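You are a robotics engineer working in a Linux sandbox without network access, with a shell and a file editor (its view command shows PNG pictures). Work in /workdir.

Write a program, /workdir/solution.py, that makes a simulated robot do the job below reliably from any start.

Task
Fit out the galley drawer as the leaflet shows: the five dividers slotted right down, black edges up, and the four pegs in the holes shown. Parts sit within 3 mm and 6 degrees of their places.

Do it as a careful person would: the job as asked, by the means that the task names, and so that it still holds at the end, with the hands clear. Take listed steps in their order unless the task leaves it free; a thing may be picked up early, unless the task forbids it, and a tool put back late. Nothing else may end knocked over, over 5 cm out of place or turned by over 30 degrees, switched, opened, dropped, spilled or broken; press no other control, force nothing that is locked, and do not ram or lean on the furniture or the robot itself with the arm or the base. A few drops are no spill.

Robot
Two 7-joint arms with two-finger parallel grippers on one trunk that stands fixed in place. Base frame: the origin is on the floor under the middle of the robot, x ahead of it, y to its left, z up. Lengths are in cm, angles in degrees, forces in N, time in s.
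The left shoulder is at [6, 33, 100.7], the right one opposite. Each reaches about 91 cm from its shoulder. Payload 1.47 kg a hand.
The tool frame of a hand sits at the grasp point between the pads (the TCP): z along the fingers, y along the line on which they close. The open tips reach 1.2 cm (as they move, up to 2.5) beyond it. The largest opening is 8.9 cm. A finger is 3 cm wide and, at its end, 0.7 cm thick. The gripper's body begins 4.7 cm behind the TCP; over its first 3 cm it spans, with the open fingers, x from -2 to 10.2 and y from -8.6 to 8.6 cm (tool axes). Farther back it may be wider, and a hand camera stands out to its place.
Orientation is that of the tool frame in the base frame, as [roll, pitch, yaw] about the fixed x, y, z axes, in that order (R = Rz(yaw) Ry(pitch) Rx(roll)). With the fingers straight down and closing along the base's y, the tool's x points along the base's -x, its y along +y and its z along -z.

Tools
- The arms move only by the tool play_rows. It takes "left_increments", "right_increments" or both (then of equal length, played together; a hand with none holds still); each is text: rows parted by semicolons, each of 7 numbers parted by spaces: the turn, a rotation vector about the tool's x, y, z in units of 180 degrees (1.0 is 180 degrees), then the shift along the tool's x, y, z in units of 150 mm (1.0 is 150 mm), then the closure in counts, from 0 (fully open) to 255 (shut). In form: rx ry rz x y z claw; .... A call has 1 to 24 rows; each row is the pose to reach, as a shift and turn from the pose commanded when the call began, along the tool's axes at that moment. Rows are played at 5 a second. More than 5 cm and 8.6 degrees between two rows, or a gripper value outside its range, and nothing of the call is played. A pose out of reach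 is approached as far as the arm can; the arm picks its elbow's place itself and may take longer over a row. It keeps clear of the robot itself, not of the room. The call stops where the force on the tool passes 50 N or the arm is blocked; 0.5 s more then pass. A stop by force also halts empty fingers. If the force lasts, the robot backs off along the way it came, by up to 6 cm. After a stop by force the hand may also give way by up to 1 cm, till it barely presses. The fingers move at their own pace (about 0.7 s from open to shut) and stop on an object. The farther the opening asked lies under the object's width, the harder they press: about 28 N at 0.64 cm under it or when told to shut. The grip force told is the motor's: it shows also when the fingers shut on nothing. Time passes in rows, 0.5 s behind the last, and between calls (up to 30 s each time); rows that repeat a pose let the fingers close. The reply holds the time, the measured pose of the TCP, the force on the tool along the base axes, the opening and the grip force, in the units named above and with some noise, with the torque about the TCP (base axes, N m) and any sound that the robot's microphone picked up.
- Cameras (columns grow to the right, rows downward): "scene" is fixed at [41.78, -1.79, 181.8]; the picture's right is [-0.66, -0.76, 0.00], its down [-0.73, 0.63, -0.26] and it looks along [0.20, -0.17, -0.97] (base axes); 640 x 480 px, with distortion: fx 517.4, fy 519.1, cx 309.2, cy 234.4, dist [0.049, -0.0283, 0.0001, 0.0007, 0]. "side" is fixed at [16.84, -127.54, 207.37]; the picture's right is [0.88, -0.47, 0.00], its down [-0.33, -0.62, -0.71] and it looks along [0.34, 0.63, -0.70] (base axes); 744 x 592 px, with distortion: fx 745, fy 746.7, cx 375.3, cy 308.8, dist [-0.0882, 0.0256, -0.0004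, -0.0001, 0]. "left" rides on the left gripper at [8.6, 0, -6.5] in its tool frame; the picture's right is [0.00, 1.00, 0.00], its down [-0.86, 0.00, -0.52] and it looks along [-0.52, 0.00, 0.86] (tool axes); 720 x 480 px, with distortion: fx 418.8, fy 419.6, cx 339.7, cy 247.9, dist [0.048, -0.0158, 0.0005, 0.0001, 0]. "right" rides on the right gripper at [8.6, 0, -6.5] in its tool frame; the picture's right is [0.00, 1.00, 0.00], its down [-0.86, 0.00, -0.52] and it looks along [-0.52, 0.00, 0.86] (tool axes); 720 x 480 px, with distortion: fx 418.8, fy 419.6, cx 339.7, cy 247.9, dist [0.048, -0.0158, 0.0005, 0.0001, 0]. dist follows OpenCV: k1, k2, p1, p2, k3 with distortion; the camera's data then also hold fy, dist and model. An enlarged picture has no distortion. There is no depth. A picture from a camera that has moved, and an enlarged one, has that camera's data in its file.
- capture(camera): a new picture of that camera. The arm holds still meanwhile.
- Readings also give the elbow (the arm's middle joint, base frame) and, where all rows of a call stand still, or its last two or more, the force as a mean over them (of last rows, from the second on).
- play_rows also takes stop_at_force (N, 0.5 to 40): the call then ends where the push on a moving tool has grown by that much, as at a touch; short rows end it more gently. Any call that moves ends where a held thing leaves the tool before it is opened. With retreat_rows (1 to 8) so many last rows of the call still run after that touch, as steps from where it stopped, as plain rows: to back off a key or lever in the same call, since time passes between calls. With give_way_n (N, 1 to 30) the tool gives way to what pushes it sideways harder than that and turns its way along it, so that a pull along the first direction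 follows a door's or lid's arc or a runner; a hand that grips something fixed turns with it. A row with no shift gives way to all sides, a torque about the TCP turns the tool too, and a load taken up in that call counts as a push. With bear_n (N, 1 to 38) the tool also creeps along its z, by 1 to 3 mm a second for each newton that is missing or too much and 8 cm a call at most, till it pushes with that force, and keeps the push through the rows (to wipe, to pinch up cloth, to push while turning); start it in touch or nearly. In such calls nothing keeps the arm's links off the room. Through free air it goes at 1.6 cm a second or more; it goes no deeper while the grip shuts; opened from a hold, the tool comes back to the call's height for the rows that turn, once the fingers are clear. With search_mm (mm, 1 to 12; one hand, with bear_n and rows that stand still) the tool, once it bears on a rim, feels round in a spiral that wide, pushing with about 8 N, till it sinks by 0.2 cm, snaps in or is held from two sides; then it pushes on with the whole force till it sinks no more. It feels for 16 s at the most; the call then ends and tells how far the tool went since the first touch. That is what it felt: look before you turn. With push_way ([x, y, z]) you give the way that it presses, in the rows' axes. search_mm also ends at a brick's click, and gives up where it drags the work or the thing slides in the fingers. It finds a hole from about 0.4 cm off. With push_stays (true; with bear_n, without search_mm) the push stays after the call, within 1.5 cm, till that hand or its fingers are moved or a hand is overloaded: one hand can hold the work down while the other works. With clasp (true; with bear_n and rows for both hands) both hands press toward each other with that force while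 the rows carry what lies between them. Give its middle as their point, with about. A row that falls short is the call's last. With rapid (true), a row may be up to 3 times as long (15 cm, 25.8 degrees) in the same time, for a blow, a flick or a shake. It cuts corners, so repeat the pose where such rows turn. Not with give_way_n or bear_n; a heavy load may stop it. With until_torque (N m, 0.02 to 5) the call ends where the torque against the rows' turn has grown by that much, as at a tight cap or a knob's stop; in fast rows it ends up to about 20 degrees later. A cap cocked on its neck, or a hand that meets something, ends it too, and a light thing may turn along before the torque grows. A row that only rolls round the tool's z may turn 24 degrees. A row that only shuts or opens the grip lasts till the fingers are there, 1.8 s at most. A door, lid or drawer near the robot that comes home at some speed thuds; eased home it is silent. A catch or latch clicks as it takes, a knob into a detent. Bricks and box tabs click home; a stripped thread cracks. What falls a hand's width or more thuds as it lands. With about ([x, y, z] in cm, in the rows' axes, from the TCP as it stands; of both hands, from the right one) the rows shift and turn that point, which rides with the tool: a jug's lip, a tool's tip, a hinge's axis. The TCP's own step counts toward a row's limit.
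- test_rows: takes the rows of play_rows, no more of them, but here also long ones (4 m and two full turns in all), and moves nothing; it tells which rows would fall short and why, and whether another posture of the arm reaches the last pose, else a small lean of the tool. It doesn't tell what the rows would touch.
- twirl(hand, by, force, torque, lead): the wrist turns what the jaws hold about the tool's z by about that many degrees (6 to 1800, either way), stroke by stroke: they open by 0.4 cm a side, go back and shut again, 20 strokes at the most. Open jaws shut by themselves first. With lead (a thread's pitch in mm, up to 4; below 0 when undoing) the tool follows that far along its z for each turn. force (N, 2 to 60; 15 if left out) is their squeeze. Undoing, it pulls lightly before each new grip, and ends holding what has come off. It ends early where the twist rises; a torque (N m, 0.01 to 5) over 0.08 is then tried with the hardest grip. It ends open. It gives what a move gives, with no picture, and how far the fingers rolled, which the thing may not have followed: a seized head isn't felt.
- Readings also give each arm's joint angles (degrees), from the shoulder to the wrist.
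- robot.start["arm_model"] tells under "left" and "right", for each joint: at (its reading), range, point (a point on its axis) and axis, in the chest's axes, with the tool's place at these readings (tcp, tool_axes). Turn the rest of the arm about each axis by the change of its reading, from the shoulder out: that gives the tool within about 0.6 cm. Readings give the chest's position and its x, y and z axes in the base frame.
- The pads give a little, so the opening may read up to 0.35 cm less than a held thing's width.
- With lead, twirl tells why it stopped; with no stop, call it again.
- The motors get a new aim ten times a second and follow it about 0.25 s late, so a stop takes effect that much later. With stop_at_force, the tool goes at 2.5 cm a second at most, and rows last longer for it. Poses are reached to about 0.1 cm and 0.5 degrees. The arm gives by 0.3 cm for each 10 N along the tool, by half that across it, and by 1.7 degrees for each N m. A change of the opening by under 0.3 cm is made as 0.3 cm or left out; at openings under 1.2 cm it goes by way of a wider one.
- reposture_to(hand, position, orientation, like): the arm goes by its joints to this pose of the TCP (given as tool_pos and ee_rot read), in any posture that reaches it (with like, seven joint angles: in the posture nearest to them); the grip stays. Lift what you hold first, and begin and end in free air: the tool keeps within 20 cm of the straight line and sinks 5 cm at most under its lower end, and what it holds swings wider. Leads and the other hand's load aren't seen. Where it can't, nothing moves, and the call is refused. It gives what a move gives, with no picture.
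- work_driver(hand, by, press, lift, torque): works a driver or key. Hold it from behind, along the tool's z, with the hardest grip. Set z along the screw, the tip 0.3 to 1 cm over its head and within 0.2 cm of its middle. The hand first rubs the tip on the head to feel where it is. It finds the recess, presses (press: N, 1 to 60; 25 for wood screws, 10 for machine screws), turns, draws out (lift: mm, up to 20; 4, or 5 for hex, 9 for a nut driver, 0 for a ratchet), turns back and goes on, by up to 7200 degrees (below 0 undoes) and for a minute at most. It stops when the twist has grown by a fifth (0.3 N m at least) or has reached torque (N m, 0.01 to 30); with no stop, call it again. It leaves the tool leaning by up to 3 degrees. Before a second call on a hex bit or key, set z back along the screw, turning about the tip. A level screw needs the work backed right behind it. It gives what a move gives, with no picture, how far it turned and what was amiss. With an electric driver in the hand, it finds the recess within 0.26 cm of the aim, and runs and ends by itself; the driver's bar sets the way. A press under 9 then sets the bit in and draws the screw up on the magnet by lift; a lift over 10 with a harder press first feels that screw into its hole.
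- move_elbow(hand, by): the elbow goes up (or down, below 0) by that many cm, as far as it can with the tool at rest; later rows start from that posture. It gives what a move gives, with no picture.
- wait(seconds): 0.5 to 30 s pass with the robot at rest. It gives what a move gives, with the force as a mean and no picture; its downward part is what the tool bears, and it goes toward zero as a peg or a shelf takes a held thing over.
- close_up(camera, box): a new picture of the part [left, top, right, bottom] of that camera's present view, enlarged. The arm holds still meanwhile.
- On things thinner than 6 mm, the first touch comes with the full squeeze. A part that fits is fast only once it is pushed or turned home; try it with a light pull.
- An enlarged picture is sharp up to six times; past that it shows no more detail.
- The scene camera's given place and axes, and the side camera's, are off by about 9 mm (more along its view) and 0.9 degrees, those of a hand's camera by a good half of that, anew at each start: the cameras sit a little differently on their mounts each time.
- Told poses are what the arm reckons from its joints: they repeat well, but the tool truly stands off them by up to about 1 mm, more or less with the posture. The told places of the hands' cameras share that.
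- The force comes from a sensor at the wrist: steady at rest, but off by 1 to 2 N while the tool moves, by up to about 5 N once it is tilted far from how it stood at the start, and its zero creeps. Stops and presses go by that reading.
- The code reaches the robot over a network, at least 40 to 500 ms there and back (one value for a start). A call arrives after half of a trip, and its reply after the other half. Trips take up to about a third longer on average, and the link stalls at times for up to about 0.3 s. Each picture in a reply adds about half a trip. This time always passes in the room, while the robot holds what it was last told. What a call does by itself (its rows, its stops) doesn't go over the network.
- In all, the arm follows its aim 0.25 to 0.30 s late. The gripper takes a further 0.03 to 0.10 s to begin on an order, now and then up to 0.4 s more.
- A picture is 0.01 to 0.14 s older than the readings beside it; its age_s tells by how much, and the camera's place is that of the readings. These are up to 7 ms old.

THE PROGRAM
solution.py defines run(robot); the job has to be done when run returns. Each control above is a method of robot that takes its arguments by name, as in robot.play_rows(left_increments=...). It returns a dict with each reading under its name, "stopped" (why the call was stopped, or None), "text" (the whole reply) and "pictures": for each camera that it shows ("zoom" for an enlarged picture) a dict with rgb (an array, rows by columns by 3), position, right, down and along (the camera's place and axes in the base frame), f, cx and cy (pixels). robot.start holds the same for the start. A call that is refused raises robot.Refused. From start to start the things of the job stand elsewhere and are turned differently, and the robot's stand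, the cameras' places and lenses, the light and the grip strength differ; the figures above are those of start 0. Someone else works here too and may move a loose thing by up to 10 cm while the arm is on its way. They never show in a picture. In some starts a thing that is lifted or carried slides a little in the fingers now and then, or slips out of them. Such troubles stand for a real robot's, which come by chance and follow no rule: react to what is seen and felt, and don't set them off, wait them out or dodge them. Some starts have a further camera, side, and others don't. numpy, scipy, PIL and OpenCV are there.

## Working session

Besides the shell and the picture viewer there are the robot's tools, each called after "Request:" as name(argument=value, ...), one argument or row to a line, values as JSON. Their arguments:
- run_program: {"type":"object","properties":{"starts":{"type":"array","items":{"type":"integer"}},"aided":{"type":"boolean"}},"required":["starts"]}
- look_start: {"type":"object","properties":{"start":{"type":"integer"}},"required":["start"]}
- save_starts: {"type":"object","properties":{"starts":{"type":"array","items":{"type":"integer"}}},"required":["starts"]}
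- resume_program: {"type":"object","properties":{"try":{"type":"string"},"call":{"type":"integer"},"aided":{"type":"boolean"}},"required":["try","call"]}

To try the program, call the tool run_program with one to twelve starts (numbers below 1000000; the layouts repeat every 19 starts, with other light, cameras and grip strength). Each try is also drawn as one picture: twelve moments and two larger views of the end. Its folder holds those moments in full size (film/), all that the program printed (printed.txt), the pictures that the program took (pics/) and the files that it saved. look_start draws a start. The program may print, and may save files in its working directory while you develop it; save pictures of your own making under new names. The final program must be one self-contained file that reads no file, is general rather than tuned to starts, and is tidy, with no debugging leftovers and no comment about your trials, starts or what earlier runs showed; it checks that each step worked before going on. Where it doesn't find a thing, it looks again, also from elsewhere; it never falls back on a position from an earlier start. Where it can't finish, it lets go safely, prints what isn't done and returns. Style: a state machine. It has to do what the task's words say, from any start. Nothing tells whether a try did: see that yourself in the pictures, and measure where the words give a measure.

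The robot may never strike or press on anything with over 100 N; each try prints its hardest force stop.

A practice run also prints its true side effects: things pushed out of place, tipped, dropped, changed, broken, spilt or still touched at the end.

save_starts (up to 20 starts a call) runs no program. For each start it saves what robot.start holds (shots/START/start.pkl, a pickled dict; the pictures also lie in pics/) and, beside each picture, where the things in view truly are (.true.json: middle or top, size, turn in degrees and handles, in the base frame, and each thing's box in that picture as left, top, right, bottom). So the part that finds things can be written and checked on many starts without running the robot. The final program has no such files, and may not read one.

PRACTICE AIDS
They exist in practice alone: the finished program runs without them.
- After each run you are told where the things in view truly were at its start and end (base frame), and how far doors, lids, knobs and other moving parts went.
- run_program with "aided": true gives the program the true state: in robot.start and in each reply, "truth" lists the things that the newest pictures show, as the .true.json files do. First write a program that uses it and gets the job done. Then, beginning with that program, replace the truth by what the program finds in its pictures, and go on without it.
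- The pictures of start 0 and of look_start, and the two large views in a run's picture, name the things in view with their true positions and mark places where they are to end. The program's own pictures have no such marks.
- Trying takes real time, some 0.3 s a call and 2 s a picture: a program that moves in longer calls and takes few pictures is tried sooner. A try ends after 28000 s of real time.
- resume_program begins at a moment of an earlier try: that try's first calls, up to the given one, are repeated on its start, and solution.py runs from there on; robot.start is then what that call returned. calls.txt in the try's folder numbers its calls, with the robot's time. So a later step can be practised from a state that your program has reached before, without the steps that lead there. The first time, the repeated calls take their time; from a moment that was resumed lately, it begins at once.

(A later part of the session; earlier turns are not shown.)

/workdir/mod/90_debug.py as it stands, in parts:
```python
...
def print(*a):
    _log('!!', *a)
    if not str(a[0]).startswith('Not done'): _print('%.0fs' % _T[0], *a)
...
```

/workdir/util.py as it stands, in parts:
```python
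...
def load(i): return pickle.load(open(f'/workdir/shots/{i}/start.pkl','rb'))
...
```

```bash
cd /workdir && cat mod/60_job.py
```

```text
# ------------------------------------------------------------------------------------------ job

class Job:
    """The state machine. Each state is a method that returns the next state."""

    MOST_SETBACKS = 14

    def __init__(self, robot):
        self.rig, self.world = Rig(robot), World()
        self.hands = self.rig.hands
        self.planner = Planner(self.world, self.hands)
        self.seats, self.spare_seats = divider_seats(), []
        self.calibrated = False
        self.drawer_shift = pose()
        self.plan = None
        self.setbacks = 0

    def run(self):
        state = self.survey
        while state:
            try:
                state = state()
            except Setback as setback:
                print(f"{state.__name__}: {setback}")
                self.setbacks += 1
                state = self.recover if self.setbacks < self.MOST_SETBACKS else self.finish

    # ---- moving

    def travel(self, hand, *goals):
        """Brings an arm to the first of these postures to which there is a clear way."""
        for goal in goals:
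            for _ in range(3):
                route = [] if abs(goal - hand.joints).max() < 1.5 else self.planner.route(hand, goal)
                if route is None:
                    break
                if not route or self.rig.repose_by(hand, *route):
                    return
        raise Setback(f"no clear way for the {hand.name} arm")

    def travel_to(self, hand, tool, like=None):
        obstacles = self.world.obstacles(hand.part)
        postures = [self.planner.posture(hand, tool, obstacles, near) for near in (like, hand.joints)]
        self.travel(hand, *(joints for joints in postures if joints is not None))

    def park(self, *hands):
        """Brings arms to rest; one whose way is barred goes after the other."""
        hands = list(hands or self.hands.values())
        if len(hands) > 1 and not self.planner.route(hands[0], self.planner.rest(hands[0])):
            hands.reverse()
        for hand in hands:
            self.travel(hand, self.planner.rest(hand))

    def aim(self, hand, points, heading, tilt, distance):
        """Points a hand's camera at something; tells whether that could be done."""
        if hand.claw:
            self.rig.grip(hand, FULL_OPENING)
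        try:
            self.travel(hand, *islice(self.planner.viewpoints(hand, points, heading, tilt, distance), 3))
        except Setback:
            return False
        self.rig.settle()
        return True

    def withdraw(self, hand, grasp, play):
        """Opens the fingers and draws them back the way they came."""
        hand.part = None
        self.rig.grip(hand, grasp.width + play)
        if not self.rig.slide(hand, hand.tool @ inverse(grasp.tool) @ grasp.back, 0.6, touch=12):
            raise Setback("the hand caught on something as it drew back")

    # ---- looking

    def fixed_views(self, *things):
        points = joined(things).corners().reshape(-1, 3) if things else None
        return [self.rig.look(name, points) for name in self.rig.fixed]

    def heading_to(self, hand, point):
        return angle_about(Z, X, point - hand.arm.shoulder)

    def overview(self, hand, spot, swing=0):
        """A view from high above a spot of the table, if the hand can take one."""
        spot = np.r_[spot[:2], self.world.table + 3]
        heading = self.heading_to(hand, spot) + swing
        return [self.rig.look(hand.name)] if self.aim(hand, spot[None], heading, 15, 40) else []

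    def locate_drawer(self, views):
        """Fits the drawer where it was last; if it has been moved, searches for it."""
        world = self.world
        drawer, last = world.drawer, world.drawer.pose
        if fit(views, {drawer: drawer.freedom()}, world.things(), 0.25)[drawer].share < 0.7:
            drawer.pose = last
            if measure(views, drawer, world.things()).share < 0.6:
                found = search([Drawer], views, world.table, [world.leaflet])
                drawer.pose = found[0].pose if found else last
                if not found:
                    raise Setback("the drawer is not to be seen")
        world.put_drawer(drawer.pose)

    # ---- states: finding things

    def survey(self):
        """Finds the drawer and the leaflet roughly."""
        world = self.world
        self.park()
        views = [self.rig.look("scene")]
        for hand in (None, *self.hands.values()):
            if hand:
                views = self.overview(hand, np.array([72, 5 * SIDE[hand.name]]))
                self.park(hand)
            drawers = search([Drawer], views, world.table)
            leaflets = search([Leaflet], views, world.table, drawers[:1], 12, [1.5])
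            leaflets = [leaflet for leaflet in leaflets if leaflet.pose[0, 0] > 0.3]
            world.drawer = next(iter(drawers), world.drawer)
            world.leaflet = next(iter(leaflets), world.leaflet)
            if world.drawer and world.leaflet:
                return self.calibrate
        raise Setback("the drawer or the leaflet is not to be seen")

    def calibrate(self):
        """Solves for all cameras' errors from views of the drawer from many sides."""
        world, drawer = self.world, self.world.drawer
        points = apply(drawer.pose, list(product((-14, 0, 10), (-7, 7), [3])))
        views = self.fixed_views(drawer)
        for hand in self.hands.values():
            for swing, tilt in ((50, 0), (0, 35), (0, -5), (-55, 30), (-100, 5)):
                if self.aim(hand, points, (swing - 10) * SIDE[hand.name], tilt, 32):
                    views.append(self.rig.look(hand.name))
            self.park(hand)
        views += self.fixed_views(drawer)
        usable = []
        for view in views:
            for seen in search([Drawer], [view], world.table)[:1]:
                miss = untwist(inverse(drawer.pose) @ seen.pose)
                if seen.agreement.share > 0.75 and length(miss[:3]) < 7 and length(miss[3:]) < 10:
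                    view.slip = untwist(inverse(view.told) @ drawer.pose @ inverse(seen.pose)
                                        @ view.frame)
                    usable.append(view)
        names = [view.camera.name for view in usable]
        if "scene" not in names or any(names.count(name) < 3 for name in HANDS):
            raise Setback("too few views show the drawer")
        fit(usable, {drawer: drawer.freedom((4, 4, 0.25, 0.05, 0.05, 5))}, reach=0.3, calibrate=True)
        if any((abs(view.slip) > 4 * view.camera.wobble).any()
               or (abs(view.camera.offset) > 4.5 * view.camera.tolerance).any() for view in usable):
            for camera in self.rig.cameras.values():
                camera.forget()
            raise Setback("the views of the drawer do not agree")
        self.rig.fixed = {name: view for name, view in self.rig.fixed.items() if name in names}
        world.table, self.calibrated = drawer.position[2], True
        return self.read_leaflet

    def read_leaflet(self):
        """Reads from the leaflet which holes take the pegs."""
        world, leaflet = self.world, self.world.leaflet
        for source in ("scene", "right", "left"):
            if source == "scene":
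                view = self.rig.look("scene", leaflet.boxes().corners()[0])
            else:
                spot = apply(leaflet.pose @ Leaflet.SHEET, [(0, -9, 7)])
                if not self.aim(self.hands[source], spot, 0, 45, 30):
                    continue
                view = self.rig.look(source)
                self.park()
            for seen in search([Leaflet], [view], world.table, [world.drawer], 6, [1.5])[:1]:
                leaflet.pose = seen.pose
            if fit([view], {leaflet: leaflet.freedom()}, [world.drawer])[leaflet].good:
                holes = read_peg_holes(view, leaflet)
                if holes:
                    self.seats += [Seat(Peg, *hole) for hole in holes]
                    self.spare_seats = [Seat(Peg, *hole) for hole in Drawer.HOLES
                                        if hole not in holes and hole[0] > -13 and hole[1] <= 0]
                    return self.find_parts
        raise Setback("the leaflet cannot be read")

    def find_parts(self):
        """Finds all parts that are not in their seats, looking from further spots while any lacks."""
        world = self.world
        self.park()
        views = self.fixed_views()
        self.locate_drawer(views)
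        world.parts = [part for part in world.parts if part.seat]
        seated, boards = list(world.parts), []
        wanted = {kind: count - sum(type(part) is kind for part in seated)
                  for kind, count in ((Cross, 3), (Comb, 2), (Peg, 4))}
        for round_, spots in enumerate(([(70, 30, 0), (68, -28, 40), (72, -42, -30)],
                                        [(85, -25, 0), (60, -52, 0), (72, 0, 0), (70, 52, 0)])):
            for x, y, swing in spots:
                hand = self.hands["left" if y > 0 else "right"]
                self.park(self.planner.other(hand))
                views += self.overview(hand, np.array([x, y + world.drawer.position[1] / 2]), swing)
            world.parts = list(seated)
            for kinds in ((Cross, Comb), (Peg,)):
                known = world.things(*world.boards)
                found = [part for part in search(kinds, views, world.table, known, 12, [0.25])
                         if part.agreement.views > 1]
                for kind in kinds:
                    world.parts += [part for part in found if type(part) is kind][:wanted[kind]]
            if len(world.parts) == 9:
                break
        for part in world.parts:
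            if type(part) is Comb and not part.seat:
                if notch_contrast(part, views, joined(world.things(part))) < 0:
                    part.pose = part.pose @ pose(spin(Z, 180))
        self.note_boards()
        return self.choose

    def note_boards(self):
        """Works out from the dividers that stand in them where the boards are."""
        world = self.world
        for kind, count, aside, size in ((Cross, 3, 0, (12.5, 7.5)), (Comb, 2, -3, (11.5, 8))):
            group = [part for part in world.parts if type(part) is kind and not part.seat]
            if len(group) == count:
                middle = np.mean([part.position for part in group], 0)
                axes = spin(Z, angle_about(Z, X, group[0].pose[:3, 0]))
                board = Board(pose(axes, np.r_[middle[:2], world.table] + aside * axes[:, 1]), *size)
                board.kind = kind
                world.boards = [old for old in world.boards if old.kind is not kind] + [board]

    # ---- states: deciding

    def open_seats(self):
        return [seat for seat in self.seats if all(part.seat is not seat for part in self.world.parts)]

    def loose(self, kind):
        return [part for part in self.world.parts if type(part) is kind and part.seat not in self.seats]

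    def choose(self):
        """Plans the next part, in the leaflet's order; first brings the drawer into reach."""
        seats = self.open_seats()
        if not seats:
            return self.put_drawer_back
        jobs = [job for kind in (Cross, Comb, Peg)
                for job in zip(self.loose(kind), (seat for seat in seats if seat.kind is kind))]
        home = self.world.drawer.pose @ inverse(self.drawer_shift)
        for goal in self.planner.handy_drawer_poses(home, jobs):
            if self.plan_drawer_move(goal):
                return self.move_drawer
        parts = self.loose(seats[0].kind)
        for seat in (seat for seat in seats if seat.kind is seats[0].kind):
            self.plan = cheapest(self.planner.pickup(part, part.pose, seat) for part in parts)
            if not self.plan and seat.kind is Peg:
                self.plan = cheapest(self.planner.pickup_by_stage(part, seat, self.spare_seats)
                                     for part in parts if not part.seat)
            if self.plan:
                return self.pick
        raise Setback(f"no {seats[0].kind.name} can be brought to its place")

    def plan_drawer_move(self, goal):
        self.plan, self.drawer_goal = self.planner.drawer_move(goal), goal
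        return self.plan is not None

    # ---- states: handling

    def approach(self):
        """Brings the planned hand, open, to where it comes in from, and takes views there."""
        hand, (_, grasp, frame, joints) = self.plan.hand, self.plan.access
        self.park(self.planner.other(hand))
        self.rig.grip(hand, grasp.width + PICK_PLAY)
        self.travel_to(hand, frame @ grasp.back, joints)
        self.rig.settle()
        return [self.rig.look(hand.name)] + self.fixed_views(self.plan.part)

    def close_on(self, hand, thing, frame, grasp):
        """Comes in along the fingers and shuts them; checks that the thing is between them."""
        self.rig.slide(hand, frame @ grasp.back)
        back = hand.tool
        if self.rig.slide(hand, frame @ grasp.tool, 0.4, touch=8):
            self.rig.grip(hand, 0)
            if abs(hand.opening - grasp.width) < 0.35:
                return
            self.rig.grip(hand, grasp.width + PICK_PLAY)
        self.rig.slide(hand, back, 0.6)
        raise Setback(f"the {hand.name} hand did not get hold of the {thing.name}")

    def move_drawer(self):
        """Takes the drawer by a wall and slides it."""
        hand, grasp, drawer = self.plan.hand, self.plan.access.grasp, self.world.drawer
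        planned = drawer.pose
        self.locate_drawer(self.approach())
        start = drawer.pose
        if length(start[:3, 3] - planned[:3, 3]) > 1:
            return self.find_parts
        self.close_on(hand, drawer, start, grasp)
        self.rig.slide(hand, self.drawer_goal @ inverse(start) @ hand.tool, 0.3, touch=30)
        self.world.put_drawer(hand.tool @ inverse(grasp.tool))
        self.withdraw(hand, grasp, PICK_PLAY)
        self.park(hand)
        drawer.pose = pose(spin(Z, angle_about(Z, X, drawer.pose[:3, 0])),
                           np.r_[drawer.position[:2], self.world.table])
        self.locate_drawer(self.fixed_views(drawer))
        self.drawer_shift = self.drawer_shift @ inverse(start) @ drawer.pose
        if length(drawer.position - self.drawer_goal[:3, 3]) > 2:
            raise Setback("the drawer did not follow")
        return self.choose

    def pick(self):
        """Measures the part from close by, grips it and lifts it."""
        hand, part, (_, grasp, frame, _) = self.plan.hand, self.plan.part, self.plan.access
        views = self.approach()
        part.pose = frame
        if not measure(views, part, self.world.things()).good:
            raise Setback(f"the {part.name} is not where it was")
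        self.close_on(hand, part, part.pose, grasp)
        part.seat = None
        hand.take(part)
        self.grasp = grasp
        self.rig.slide(hand, shifted(hand.tool, LIFT * Z), 0.5, touch=15)
        return self.carry

    @property
    def holder(self):
        return next((hand for hand in self.hands.values() if hand.part), None)

    def present_grasp(self):
        """The grasp as the part now sits in the fingers."""
        tool = inverse(self.holder.hold)
        return self.grasp._replace(tool=tool, back=tool @ inverse(self.grasp.tool) @ self.grasp.back)

    def carry(self):
        """Brings the held part over its seat, or has it handed over if this grasp won't do."""
        hand, seat = self.holder, self.plan.seat
        ways = self.planner.seatings(hand, hand.part, seat, [self.present_grasp()], 0.15)
        if not ways:
            return self.hand_over
        self.park(self.planner.other(hand))
        self.travel_to(hand, shifted(ways[0].frame @ ways[0].grasp.tool, LIFT * Z), ways[0].joints)
        self.seat_turn = inverse(self.world.drawer.pose) @ ways[0].frame
        return self.insert

    def measure_held(self, hand, views, *others):
        """Fits the held part, and the other things with it, to the views."""
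        part = hand.part
        pad = hand.tool @ pose(position=1.3 * Z)
        freedoms = {thing: thing.freedom() for thing in others}
        freedoms[part] = pad, np.array([1.2, 0.05, 0.8, 0.3, 10, 0.3])
        snap(views, part, freedoms[part], self.world.things())
        agreement = fit(views, freedoms, self.world.things(), 0.25)
        if not agreement[part].good:
            part.pose = hand.tool @ hand.hold
            raise Setback(f"the {part.name} is not seen in the fingers")
        hand.take(part)
        return agreement

    def hand_over(self):
        """Passes the held part to the other hand in the air."""
        giver, planner = self.holder, self.planner
        taker, part, mine = planner.other(giver), giver.part, self.present_grasp()
        places = [(access.cost, access.grasp)
                  for access in planner.seatings(taker, part, self.plan.seat)]
        for _, theirs in planner.partners(part, mine, places)[:8]:
            postures = planner.meeting(giver, part, mine, theirs)
            if postures:
                break
        else:
            raise Setback(f"there is no way to pass the {part.name} over")
        self.park(taker)
        self.rig.grip(taker, theirs.width + PICK_PLAY)
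        self.travel(giver, postures[0])
        self.travel(taker, postures[1])
        self.rig.settle()
        self.measure_held(giver, [self.rig.look(name) for name in HANDS] + self.fixed_views(part))
        self.close_on(taker, part, part.pose, theirs)
        mine, self.grasp = self.present_grasp(), theirs
        taker.take(part)
        self.withdraw(giver, mine, PICK_PLAY)
        self.park(giver)
        return self.carry

    def seat_views(self, hand, part):
        self.rig.settle()
        names = [hand.name] + [OTHER[hand.name]] * self.helped
        return [self.rig.look(name) for name in names] + self.fixed_views(self.world.drawer, part)

    def align(self, hand, height, aside=(0, 0, 0)):
        """Measures part and drawer in the same views, and brings the part true over its seat.

        Returns False where either has shifted so much that the way in must be planned anew.
        """
        drawer, part, hold = self.world.drawer, hand.part, hand.hold
        for _ in range(4):
            views, last = self.seat_views(hand, part), drawer.pose
            self.locate_drawer(views)
            if length(drawer.position - last[:3, 3]) > 1:
                return False
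            self.measure_held(hand, views, drawer)
            self.world.put_drawer(drawer.pose)
            slid = untwist(inverse(hold) @ hand.hold)
            if length(slid[:3]) > 0.4 or length(slid[3:]) > 3:
                return False
            goal = shifted(drawer.pose @ self.seat_turn, height * Z + aside)
            if type(part) is Peg:
                goal = part.stood_like(goal)
            feet = part.shape.corners()[-1, ::2]
            miss = apply(goal, feet) - apply(part.pose, feet)
            if not self.rig.slide(hand, goal @ inverse(hand.hold), 0.3, touch=8):
                raise Setback(f"the {part.name} touched something over the drawer")
            if abs(miss[:, :2]).max() < 0.2 and np.ptp(miss[:, 2]) < 0.3:
                break
        return True

    def insert(self):
        """Lowers the part into its seat and lets go; where it stands on a rim, tries close by."""
        hand, seat = self.holder, self.plan.seat
        part, helper = hand.part, self.planner.other(hand)
        goal = self.world.drawer.pose @ self.seat_turn
        natural = spin(Z, self.heading_to(helper, goal[:3, 3])) @ X
        across = hand.tool[:3, 1] * np.sign(dot(hand.tool[:3, 1], natural))
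        points = apply(shifted(goal, (part.ENTRY + 1) * Z), part.shape.corners().reshape(-1, 3))
        self.helped = self.aim(helper, points, angle_about(Z, X, across + natural), 35, 30)
        if type(part) is Peg and not self.align(hand, part.ENTRY + 1.5):
            return self.carry
        for aside in (0 * Z, 0 * Z, *0.14 * ring(4), *0.25 * ring(6)):
            if not self.align(hand, part.ENTRY + part.HOVER, aside):
                return self.carry
            above = hand.tool
            self.rig.slide(hand, shifted(above, (goal[2, 3] - 0.1 - part.position[2]) * Z), 0.15, touch=8)
            if part.position[2] - goal[2, 3] < 0.2:
                break
            self.rig.slide(hand, above, 0.4)
        else:
            raise Setback(f"the {part.name} does not go down")
        grasp = self.present_grasp()
        part.seat = seat
        self.world.put_drawer(self.world.drawer.pose)
        self.withdraw(hand, grasp, SEAT_PLAY)
        views = self.seat_views(hand, part)
        self.locate_drawer(views)
        if not self.sits_well(part, views):
            raise Setback(f"the {part.name} is not in its place")
        self.park(helper, hand)
        return self.choose

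    def sits_well(self, part, views):
        """Measures a part that should be in its seat."""
        drawer = self.world.drawer
        agreement = fit(views, {drawer: drawer.freedom(), part: part.freedom((0.2, 0.2, 0.3, 1, 1, 0.5))},
                        self.world.things(), 0.2)[part]
        goal = drawer.pose @ part.seat.frame
        axis = 2 if type(part) is Peg else 0
        good = (agreement.good and length(part.position - goal[:3, 3]) < 0.25
                and angle_between(part.pose[:3, axis], goal[:3, axis]) < (5 if axis else 1.5))
        if not good:
            part.seat = None
        self.world.put_drawer(drawer.pose)
        return good

    def put_drawer_back(self):
        """Undoes most of the drawer's shift, if it was large."""
        shift = untwist(self.drawer_shift)
        if length(shift[:3]) > 3 or abs(shift[5]) > 15:
            for share in (0.85, 0.7, 1.0):
                if self.plan_drawer_move(self.world.drawer.pose @ inverse(twist(shift * share))):
                    return self.move_drawer
        return self.finish

    def recover(self):
        for hand in self.hands.values():
            if hand.tool[0, 3] > 45 and hand.tool[2, 3] < self.world.table + 12:
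                self.rig.slide(hand, shifted(hand.tool, 6 * Z), 0.5, touch=10)
        if self.holder:
            return self.carry
        if not self.calibrated:
            return self.survey
        return self.find_parts if self.spare_seats else self.read_leaflet

    def finish(self):
        try:
            self.park()
        except Setback as setback:
            print(setback)
        for seat in self.open_seats():
            print(f"Not done: {seat}")
        return None


def run(robot):
    Job(robot).run()
```

```bash
cd /workdir && cat mod/90_debug.py; cat build.sh; cat tmp/x.py; cat tmp/k2.py; cat ed.py; cat lg; cat dev.py; ls; ls tmp runs
```

```text
# ======== DEV ONLY
import pickle as _pk, time as _tm, traceback as _tb
np.set_printoptions(precision=2, suppress=True, linewidth=200)
_LOG = []; _FITS = []; _J = [None]; _T = [0]; _TRUTH = [None]; _NP = [0]
def _log(*a): _LOG.append('%6.1f ' % _T[0] + ' '.join(str(x) for x in a))
_print = print
def print(*a):
    _log('!!', *a)
    if not str(a[0]).startswith('Not done'): _print('%.0fs' % _T[0], *a)
def _wrap(cls, name, after):
    f = getattr(cls, name)
    def g(self, *a, **k):
        r = f(self, *a, **k); after(self, r, *a, **k); return r
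    g.__name__ = name; setattr(cls, name, g)
def _cmd(self, r, control, **k):
    _T[0] = r['time_s']
    if r.get('stopped'): _log('   STOP', control, r['stopped'])
    for key in r:
        if 'sound' in key and r[key]: _log('   SOUND', r[key])
_wrap(Rig, 'command', _cmd)
_c0 = Rig.command
def _c1(self, control, **k):
    try: r = _c0(self, control, **k)
    except self.robot.Refused as e:
        _log('   REFUSED', control, e, self.hands[k['hand']].joints.round() if 'hand' in k else '', np.round(k.get('like', 0))); raise
    except Setback:
        _log('   SLIP in', control, *[(h.name, h.tool[:3, 3].round(1), h.tool[:3, 2]) for h in self.hands.values()]); raise
    if 'search_mm' in k: _log('   FEEL', r['text'][:260].replace(chr(10), ' | '), [h.tool[:3, 3] for h in self.hands.values()])
    return r
Rig.command = _c1
_wrap(Rig, 'slide', lambda s, r, h, g, *a, **k: _log('  slide', h.name, r, 'to', g[:3, 3], 'err', h.tool[:3, 3] - g[:3, 3], 'rot %.2f' % length(untwist(inverse(g) @ h.tool)[3:]), 'F', h.force, 'w', h.opening, 'slack %.1f' % h.arm.slack(h.tool)))
_wrap(Rig, 'grip', lambda s, r, h, o: _log('  grip', h.name, round(o, 1), '->', h.opening, h.force))
_wrap(Rig, 'repose', lambda s, r, h, q: _log('  repose', h.name, r, h.tool[:3, 3].round(), 'dq %.0f' % abs(q - h.joints).max(), 'w', h.opening))
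_vi = View.__init__
def _vinit(self, camera, picture, shape):
    _vi(self, camera, picture, shape); self.index = _NP[0]; _NP[0] += 1
    _PICS.append(dict({k: v for k, v in picture.items() if k != 'rgb'}, cam=camera.name, png=cv2.imencode('.jpg', picture['rgb'][..., ::-1], [1, 97, cv2.IMWRITE_JPEG_SAMPLING_FACTOR, cv2.IMWRITE_JPEG_SAMPLING_FACTOR_444])[1], shape=(shape.frames, shape.halves), t=_T[0]))
_PICS = []; View.__init__ = _vinit
_fit = fit; _QUIET = [0]
def fit(views, freedoms, others=(), reach=0.8, calibrate=False):
    before = {t: t.pose for t in freedoms}
    r = _fit(views, freedoms, others, reach, calibrate)
    if not _QUIET[0]:
        _FITS.append(dict(views=[(v.index, v.camera.offset, v.camera.spread, v.slip) for v in views], things=[(type(t).__name__, before[t], t.pose, freedoms[t]) for t in freedoms], others=[(type(t).__name__, t.pose, t.shape.frames, t.shape.halves) for t in others if t not in freedoms], reach=reach))
        _log(' fit#%d' % (len(_FITS) - 1), [v.index for v in views], *['%s %.2f/%d/%d d=%s' % (t.name[:5], *r[t], np.r_[t.position - before[t][:3, 3], untwist(t.pose @ inverse(before[t]))[3:]]) for t in freedoms])
    return r
_search = search
def search(kinds, views, *a, **k):
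    _QUIET[0] += 1
    try: r = _search(kinds, views, *a, **k)
    finally: _QUIET[0] -= 1
    _log(' search', [v.index for v in views], *['%s%s %.2f/%d/%d' % (t.name[:3], t.position.round(1), *t.agreement) for t in r[:7]])
    return r
def _state(name):
    f = getattr(Job, name)
    def g(self):
        p = self.plan
        _log('STATE', name, *(['%s %s cost %.1f tool' % (p.hand.name, p.seat, p.cost), p.access.grasp.tool[:3, 3], p.access.grasp.tool[:3, 2]] if name in ('pick', 'move_drawer') else []))
        if _STOP(self, name): return None
        return f(self)
    g.__name__ = name; setattr(Job, name, g)
def _STOP(job, name): return False
for _n in 'survey calibrate read_leaflet find_parts choose move_drawer pick carry hand_over insert put_drawer_back recover finish inspect press set_down'.split():
    if hasattr(Job, _n): _state(_n)
_wrap(Job, 'calibrate', lambda s, r: _log('CAL', s.world.drawer.position, *['%s %s' % (n, c.offset) for n, c in s.rig.cameras.items()]))
_wrap(Job, 'read_leaflet', lambda s, r: _log('HOLES', [tuple(x.frame[:2, 3].tolist()) for x in s.seats[5:]]))
def run(robot):
    job = Job(robot); t0 = _tm.process_time()
    try: job.run()
    except Exception: _log(_tb.format_exc()); _print(_tb.format_exc()[-600:])
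    finally:
        _print('END t=%.0f cpu=%.0f setbacks=%d open=%d' % (_T[0], _tm.process_time() - t0, job.setbacks, len(job.open_seats())))
        open('log.txt', 'w').write('\n'.join(_LOG) + '\n'); _pk.dump((_PICS, _FITS), open('fits.pkl', 'wb'))
#!/bin/bash
cd /workdir
if [ "$1" = final ]; then cat mod/[0-8]*.py > solution.py; else cat mod/[0-8]*.py mod/90_debug.py $1 > solution.py; fi
python -c "import ast;ast.parse(open('solution.py').read())" && wc -l solution.py
Job.MOST_SETBACKS=4
# dataset of drops
_R=[None]; _DATA=[]
def _drop(job,hand,phase):
    r=_R[0]; rig=job.rig; part=hand.part
    goal=shifted(job.world.drawer.pose@job.plan.seat.frame,LIFT*Z)
    way=(goal[:3,3]-part.position)*(1,1,0); v=np.zeros(3)
    if phase==0: rig.slide(hand,shifted(hand.tool,-r.uniform(0,4)*Z),0.5)
    else:
        ways=job.planner.seatings(hand,part,job.plan.seat,[job.present_grasp()],0.1)
        if ways:
            T=shifted(ways[0].frame@ways[0].grasp.tool,LIFT*Z); q=job.planner.posture(hand,T,job.world.obstacles(part),ways[0].joints)
            route=job.planner.route(hand,q)
            if phase==1:
                pts=[hand.joints]+route; f=r.uniform(0,1)*len(route); k=int(f)
                rig.repose_by(hand,*route[:k],pts[k]+(pts[k+1]-pts[k])*(f-k)); v=unit(way)*r.uniform(0,3)
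            else:
                rig.repose_by(hand,*route); rig.slide(hand,shifted(hand.tool,np.r_[r.normal(size=2)*0.2,-r.uniform(0,1.2)-4.5*(type(part) is Peg)]),0.5)
    spot=part.position; hand.part=None; w=hand.opening
    rows=[np.r_[hand.tool[:3,:3].T@v*k,0,0,0] for k in (1,2,3)]
    hand.claw=int(255*(1-(w+0.5)/FULL_OPENING)); rig.play(hand,rows); rig.grip(hand,w+2); rig.settle()
    job.world.parts.remove(part); rig.slide(hand,shifted(hand.tool,5*Z),1,touch=10); _log('DROP',part.name,phase,spot); return spot
def _views(job,spot):
    job.park(); n0=_NP[0]; world=job.world; job.fixed_views(); spot=np.r_[spot[:2],world.table+3]
    for name in job.rig.fixed: job.rig.look(name,spot+np.array(list(product((-17,17),(-17,17),(0,)))))
    for hand in job.hands.values():
        for swing,tilt in ((-45,10),(45,10),(0,35)):
            if job.aim(hand,spot[None],job.heading_to(hand,spot)+swing,tilt,38): job.rig.look(hand.name)
        job.park(hand)
    rep=job.rig.robot.capture(camera='scene')
    _DATA.append(dict(views=list(range(n0,_NP[0])),spot=spot,truth=rep.get('truth'),table=world.table,cams={n:(c.offset,c.spread) for n,c in job.rig.cameras.items()},
        things=[(type(t).__name__,t.pose,t.shape.frames,t.shape.halves,bool(getattr(t,'seat',None))) for t in world.things()]))
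    _pk.dump(_DATA,open('data.pkl','wb'))
_carry=Job.carry
def _c(self):
    if _R[0] is None:
        _R[0]=np.random.default_rng(int(abs(self.world.drawer.position[1])*1e4)); self.k=_R[0].choice([0,1,2,3,4,4,3,2]); self.n=0
    hand=self.holder; r=_R[0]
    if isinstance(hand.part,Divider) and sum(bool(p.seat) for p in self.world.parts)<self.k: return _carry(self)
    spot=_drop(self,hand,r.choice([0,1,1,1,2,2]) if self.n==0 else r.choice([1,2,2])); _views(self,spot); self.n+=1
    if self.n==1: self.seats=[s for s in self.seats if s.kind is Peg]; self.planner.handy_drawer_poses=lambda *a:[]
    return self.choose if self.n<3 else None
_c.__name__='carry'; Job.carry=_c
Job.MOST_SETBACKS=2
def sub(p,*pairs):
    p='/workdir/mod/'+[f for f in __import__('os').listdir('/workdir/mod') if f.startswith(p)][0]
    s=open(p).read()
    for a,b in pairs:
        if isinstance(a,tuple):
            i=s.index(a[0]); j=s.index(a[1],i) if a[1] else len(s); s=s[:i]+b+s[j:]
        else:
            assert s.count(a)==1,(a,s.count(a)); s=s.replace(a,b)
    open(p,'w').write(s)
#!/bin/bash
# lg run start pattern before after [max]
grep -m${6:-1} -B${4:-6} -A${5:-0} -E "$3" /workdir/runs/$(printf %03d $1)_start$2/log.txt | sed 's/  */ /g; s/\[ /[/g; s/ \]/]/g' | cut -c1-${W:-210}
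import sys,glob
sys.path.insert(0,'/workdir')
from util import *
for _f in sorted(glob.glob('/workdir/mod/[0-8]*.py')): exec(compile(open(_f).read(),_f,'exec'))
np.set_printoptions(precision=2,suppress=True,linewidth=160)
def pin(p,P):
    d=np.asarray(P)-p['position']; z=np.maximum(d@np.array(p['along']),.5)
    return np.stack([p['f']*(d@np.array(p['right']))/z+p['cx'],p['f']*(d@np.array(p['down']))/z+p['cy']],-1)
def drawboxes(im,p,B,col=(0,255,0)):
    for c in B.corners():
        u=np.clip(pin(p,c),-5000,5000).round().astype(int)
        for i in range(8):
            for b in(1,2,4):
                if not i&b: cv2.line(im,tuple(map(int,u[i])),tuple(map(int,u[i|b])),col,1,cv2.LINE_AA)
    return im
def yaw_of(T): return np.degrees(np.arctan2(T[1,0],T[0,0]))
def drawedges(v,rgb,things,sc=1,scenery=None):
    im=cv2.resize(rgb,None,fx=sc,fy=sc,interpolation=cv2.INTER_CUBIC)
    for t in things:
        if not hasattr(t,'edges'): continue
        P=apply(t.pose,np.array([e[0] for e in t.edges(apply(inverse(t.pose),v.frame[:3,3]))]))
        sc_=sum((o.boxes() for o in things if o is not t or t.hides_own_edges),Boxes())
        for u in v.project(P[v.shows(P,sc_)]): cv2.circle(im,(int(round((u[0]+.5)*sc-.5)),int(round((u[1]+.5)*sc-.5))),2,(0,255,255),-1)
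    return im
def robot_shape(s):
    B=Boxes()
    for h in HANDS:
        a=Arm(s,h); q=s[h+'_joint angles']; B=B+a.shape(q)+hand_shape(s[h+'_grip_width']).at(a.tool(q))
    return B
def true_drawer(t):
    R=spin(Z,t['yaw']); return pose(R,np.r_[t['centre'][:2],74]+1.05*R[:,1])
Seat_=namedtuple('Seat_','kind frame')
def true_world(i):
    s=load(i); tr=truth(i); w=World(); w.drawer=Drawer(true_drawer([t for t in tr if t['name']=='galley drawer'][0]))
    for t in tr:
        if t['name']=='cross divider': w.parts.append(Cross(pose(spin(Z,t['yaw']),t['centre'])))
        if t['name']=='comb divider': w.parts.append(Comb(pose(spin(Z,t['yaw']),t['centre'])))
        if t['name']=='bowl peg':
            R=spin(Z,t['yaw']+90)@spin(Y,90) if t['tilt']>45 else np.eye(3)
            w.parts.append(Peg(pose(R,t['centre'])))
    for kind,off,hl,hw in((Cross,0,12.5,7.5),(Comb,-3,11.5,8)):
        g=[p for p in w.parts if type(p) is kind]; R=g[0].pose[:3,:3]; c=np.mean([p.position for p in g],0); c[2]=74
        w.boards.append(Board(pose(R,c),kind))
    v=View(Camera('scene'),s['pictures']['scene'],robot_shape(s)); d=search(Drawer,[v],74); l=search(Leaflet,[v],74,[d],12,[1.5]) or Scan([v],74,d.boxes()).candidates(Leaflet,Leaflet.stances,1)[0]
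    fit([v],{d:d.freedom(),l:l.freedom()}); l.pose=w.drawer.pose@inverse(d.pose)@l.pose; w.leaflet=l
    return s,w

# ---- replay of logged runs
class Replay:
    def __init__(s,run,start='*'):
        s.dir=glob.glob('/workdir/runs/%03d_start%s'%(run,start))[0]; s.P,s.F=pickle.load(open(s.dir+'/fits.pkl','rb')); s.cams={}
    def rgb(s,k): return cv2.imdecode(s.P[k]['png'],1)[...,::-1].copy()
    def view(s,k):
        p=s.P[k]; c=s.cams.setdefault(p['cam'],Camera(p['cam'])); v=View(c,dict(p,rgb=s.rgb(k)),Boxes(*p['shape'])); v.index=k; return v
    def load(s,n,after=False):
        f=s.F[n]; views=[]
        for k,off,spread,slip in f['views']:
            v=s.view(k); v.camera.offset=off; v.camera.spread=spread; v.slip=slip*after; views.append(v)
        fr={globals()[t](a if after else b):free for t,b,a,free in f['things']}; others=[]
        for t,p,frames,halves in f['others']:
            o=mkboard(p,frames,halves) if t=='Board' else globals()[t](p); others.append(o)
        return views,fr,others,f['reach']
    def draw(s,views,things,others,path,cols=2,size=(720,480),crop=None):
        ims=[]
        for v in views:
            im=drawedges(v,s.rgb(v.index),list(things)+list(others),2)
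            if crop is not None:
                u=v.project(crop)*2; lo=np.clip(u.min(0)-40,0,v.size*2-50).astype(int); hi=np.clip(u.max(0)+40,lo+50,v.size*2).astype(int); im=im[lo[1]:hi[1],lo[0]:hi[0]]
            k=min(size[0]/im.shape[1],size[1]/im.shape[0]); im=cv2.resize(im,None,fx=k,fy=k,interpolation=cv2.INTER_AREA if k<1 else cv2.INTER_CUBIC)
            ims.append(label(im,'%d %s'%(v.index,v.camera.name)))
        sheet(ims,cols,path)
    def recal(s):
        views,fr,others,reach=s.load(0,True); d=list(fr)[0]
        for c in s.cams.values(): c.spread=np.diag(c.tolerance**2)
        fit(views,{d:d.freedom((2,2,.25,.05,.05,5))},reach=.3,calibrate=True); return d

class Data(Replay):
    def __init__(s,run,start):
        Replay.__init__(s,run,start); s.D=pickle.load(open(s.dir+'/data.pkl','rb'))
    def case(s,n):
        d=s.D[n]; views=[s.view(k) for k in d['views']]
        for v in views: v.camera.offset,v.camera.spread=d['cams'][v.camera.name]
        things=[]
        for t,p,frames,halves,seated in d['things']:
            o=mkboard(p,frames,halves) if t=='Board' else globals()[t](p); o.seated=seated; things.append(o)
        return views,things,d
    def crop(s,v,c,cm=16,px=300):
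        u=v.project(np.array([c]))[0].astype(int); r=int(v.focal[0]*cm/length(v.frame[:3,3]-c))
        im=cv2.copyMakeBorder(s.rgb(v.index),2000,2000,2000,2000,0)[2000+u[1]-r:2000+u[1]+r,2000+u[0]-r:2000+u[0]+r]
        return cv2.resize(im,(px,px),interpolation=cv2.INTER_AREA)

def mkboard(p,frames,halves):
    kind=Cross if halves[0][0]>12 else Comb
    return Board(p@pose(position=(0,3,0)) if kind is Comb and len(halves)==1 else p,kind)
build.sh
dev.py
ed.py
lg
mod
mod_bak1
pics
runs
shots
solution.py
src
start0
tmp
util.py
runs:
002_start4
003_start1
003_start10
003_start15
003_start18
003_start2
003_start5
003_start7
003_start9
004_start9
005_start9
006_start9
007_start16
008_start1
008_start16
009_start1
009_start16
010_start0
010_start10
010_start11
010_start12
010_start2
010_start3
010_start4
010_start5
010_start6
010_start7
010_start8
010_start9
011_start0
011_start3
011_start5
011_start9
012_start5
013_start1
013_start10
013_start11
013_start13
013_start14
013_start2
013_start4
013_start6
013_start7
013_start8

tmp:
X.pkl
a.png
a1.py
a2.py
a3.py
b.png
cal7.pkl
cams9.pkl
e1.py
f1.py
f2.py
k1.py
k2.py
m1.py
m2.py
m3.py
m4.py
o1
o2
scenes0.png
scenes1.png
scenes2.png
scenes3.png
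slides.py
t1.py
t2.py
t3.py
t4.py
t5.py
t6.py
t7.py
x.py
```

```bash
cd /workdir && cat tmp/f1.py; cat tmp/t5.py; cat util.py; python - <<'E'
import pickle,glob
for d in sorted(glob.glob('runs/013_start*/data.pkl')):
    D=pickle.load(open(d,'rb'))
    print(d,len(D))
print(D[0]['truth'][3])
E
```

```text
exec(open('/workdir/dev.py').read())
import time
NAMES={'cross divider':Cross,'comb divider':Comb,'bowl peg':Peg}
def seats_(): return divider_seats()+[Seat(Peg,u,v) for v in(4,-4) for u in(-13.5,-6.5)]
def rep(p,truth):
    t=min([t for t in truth if NAMES.get(t['name']) is type(p)],key=lambda t:length(p.position-t['centre']))
    return '%s%s t%d/%d e%.1f %.2f/%d/%d'%(p.name[:3],p.position.round().astype(int),angle_between(p.pose[:3,2],Z),t['tilt'],length(p.position-t['centre']),*p.agreement)
if __name__=='__main__':
  for a in sys.argv[1:]:
    st,n=map(int,a.split('/')); R=Data(13,st); views,things,d=R.case(n); t0=time.time()
    known=[t for t in things if not isinstance(t,Part) or t.seated or length(t.position-d['spot'])>0]
    dr=things[0]; filled=[t.position for t in known if isinstance(t,Part)]
    empty=[s.kind(dr.pose@s.frame,(0.1,0.1,0.5,1,1,0.3)) for s in seats_() if min(length(np.array(filled)-(dr.pose@s.frame)[:3,3],axis=1))>1]
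    found=find_missing(views,d['table'],known,empty)
    print(a,'%.0fs'%(time.time()-t0),'missing',9-len(filled),'|',' | '.join(rep(p,d['truth']) for p in found),flush=True)
exec(open('/workdir/dev.py').read())
import time
def desc(g):
    T=g.tool; return 't%d%s x%.1f'%(round(angle_about(-Y,-Z,T[:3,2])),'' if T[1,1]<0 else 'r',(T[:3,3]+1.3*T[:3,2])[0])
for i in map(int,sys.argv[1:]):
    s,w=true_world(i); H={h:Hand(h,s) for h in HANDS}; P=Planner(w,H); t0=time.time(); out=[]
    if w.leaflet.position[0]<80: w.leaflet.pose=pose(spin(Z,-7),(95,-11,74))
    for h in H.values(): h.joints=P.rest(h); h.tool=h.arm.tool(h.joints)
    seats=divider_seats()+[Seat(Peg,u,v) for v in(4,-4) for u in(-13.5,-6.5)]; home=w.drawer.pose
    spare=[Seat(Peg,*h) for h in ((-6.5,-8),(-10,-8),(-10,0),(-6.5,0))]
    for n,seat in enumerate(seats):
        jobs=[j for k in(Cross,Comb,Peg) for j in zip([p for p in w.parts if type(p) is k and not p.seat],[x for x in seats[n:] if x.kind is k])]
        for g in P.handy_drawer_poses(home,jobs):
            m=P.drawer_move(g)
            if m: out.append('MOVE %s %s %.0f %s'%(m.hand.name[0],(g-home)[:2,3],yaw_of(g)-yaw_of(home),m.access.grasp.tool[:2,3].round())); w.put_drawer(g); break
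        loose=[p for p in w.parts if type(p) is seat.kind and not p.seat]
        r=cheapest([P.pickup(p,p.pose,seat) for p in loose]); o=''
        if not r and seat.kind is Peg: r=cheapest([P.pickup_by_stage(p,seat,spare) for p in loose]); o='S'
        if not r: out.append('NONE'); continue
        h,a,part=r.hand,r.access,r.part; d=P.seatings(h,part,r.seat,[a.grasp]); o+='%s %s c%.1f'%(h.name[0],desc(a.grasp),r.cost)
        if not d:
            pl=[(x.cost,x.grasp) for x in P.seatings(P.other(h),part,seat)]; m=[P.meeting(h,part,a.grasp,g) for c,g in P.partners(part,a.grasp,pl)[:3]]; o+=' H'+''.join('+' if x else '!' for x in m)
        out.append(o); part.seat=seat; w.put_drawer(w.drawer.pose)
    print(i,'%.0fs'%(time.time()-t0),'|'.join(out), 'back',bool(P.drawer_move(home)))
import pickle, json, cv2, numpy as np, glob
def load(i): return pickle.load(open(f'/workdir/shots/{i}/start.pkl','rb'))
def truth(i):
    out={}
    for f in glob.glob(f'/workdir/shots/{i}/pics/*.true.json'):
        for t in json.load(open(f))['things']:
            out[(t['name'],tuple(t['centre']))]=t
    return list(out.values())
def sheet(ims,cols,path,size=None):
    if size: ims=[cv2.resize(i,size,interpolation=cv2.INTER_AREA if i.shape[1]>size[0] else cv2.INTER_CUBIC) for i in ims]
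    h=max(i.shape[0] for i in ims); w=max(i.shape[1] for i in ims)
    rows=(len(ims)+cols-1)//cols
    S=np.zeros((rows*h,cols*w,3),np.uint8)
    for k,i in enumerate(ims):
        if i.ndim==2: i=np.dstack([i]*3)
        S[k//cols*h:k//cols*h+i.shape[0],k%cols*w:k%cols*w+i.shape[1]]=i
    cv2.imwrite(path,S[:,:,::-1])
def runpics(d):
    out=[]
    for f in sorted(glob.glob(d+'/pics/*.png')):
        p=json.load(open(f[:-4]+'.json')); p['rgb']=cv2.imread(f)[:,:,::-1].copy(); p['name']=f.split('/')[-1][:-4]; p['cam']=p['name'].split('_')[1]
        out.append(p)
    return out
def label(im,t):
    im=im.copy(); cv2.putText(im,str(t),(5,25),0,.8,(255,0,255),2); return im
runs/013_start1/data.pkl 3
runs/013_start10/data.pkl 3
runs/013_start11/data.pkl 3
runs/013_start13/data.pkl 3
runs/013_start14/data.pkl 3
runs/013_start2/data.pkl 3
runs/013_start4/data.pkl 3
runs/013_start6/data.pkl 3
runs/013_start7/data.pkl 3
{'name': 'cross divider', 'centre': [61.4, -0.7, 78.1], 'size': [22.5, 0.6, 5.0], 'yaw': 2.0, 'tilt': 0, 'foot_top_z': [75.6, 80.6]}
```

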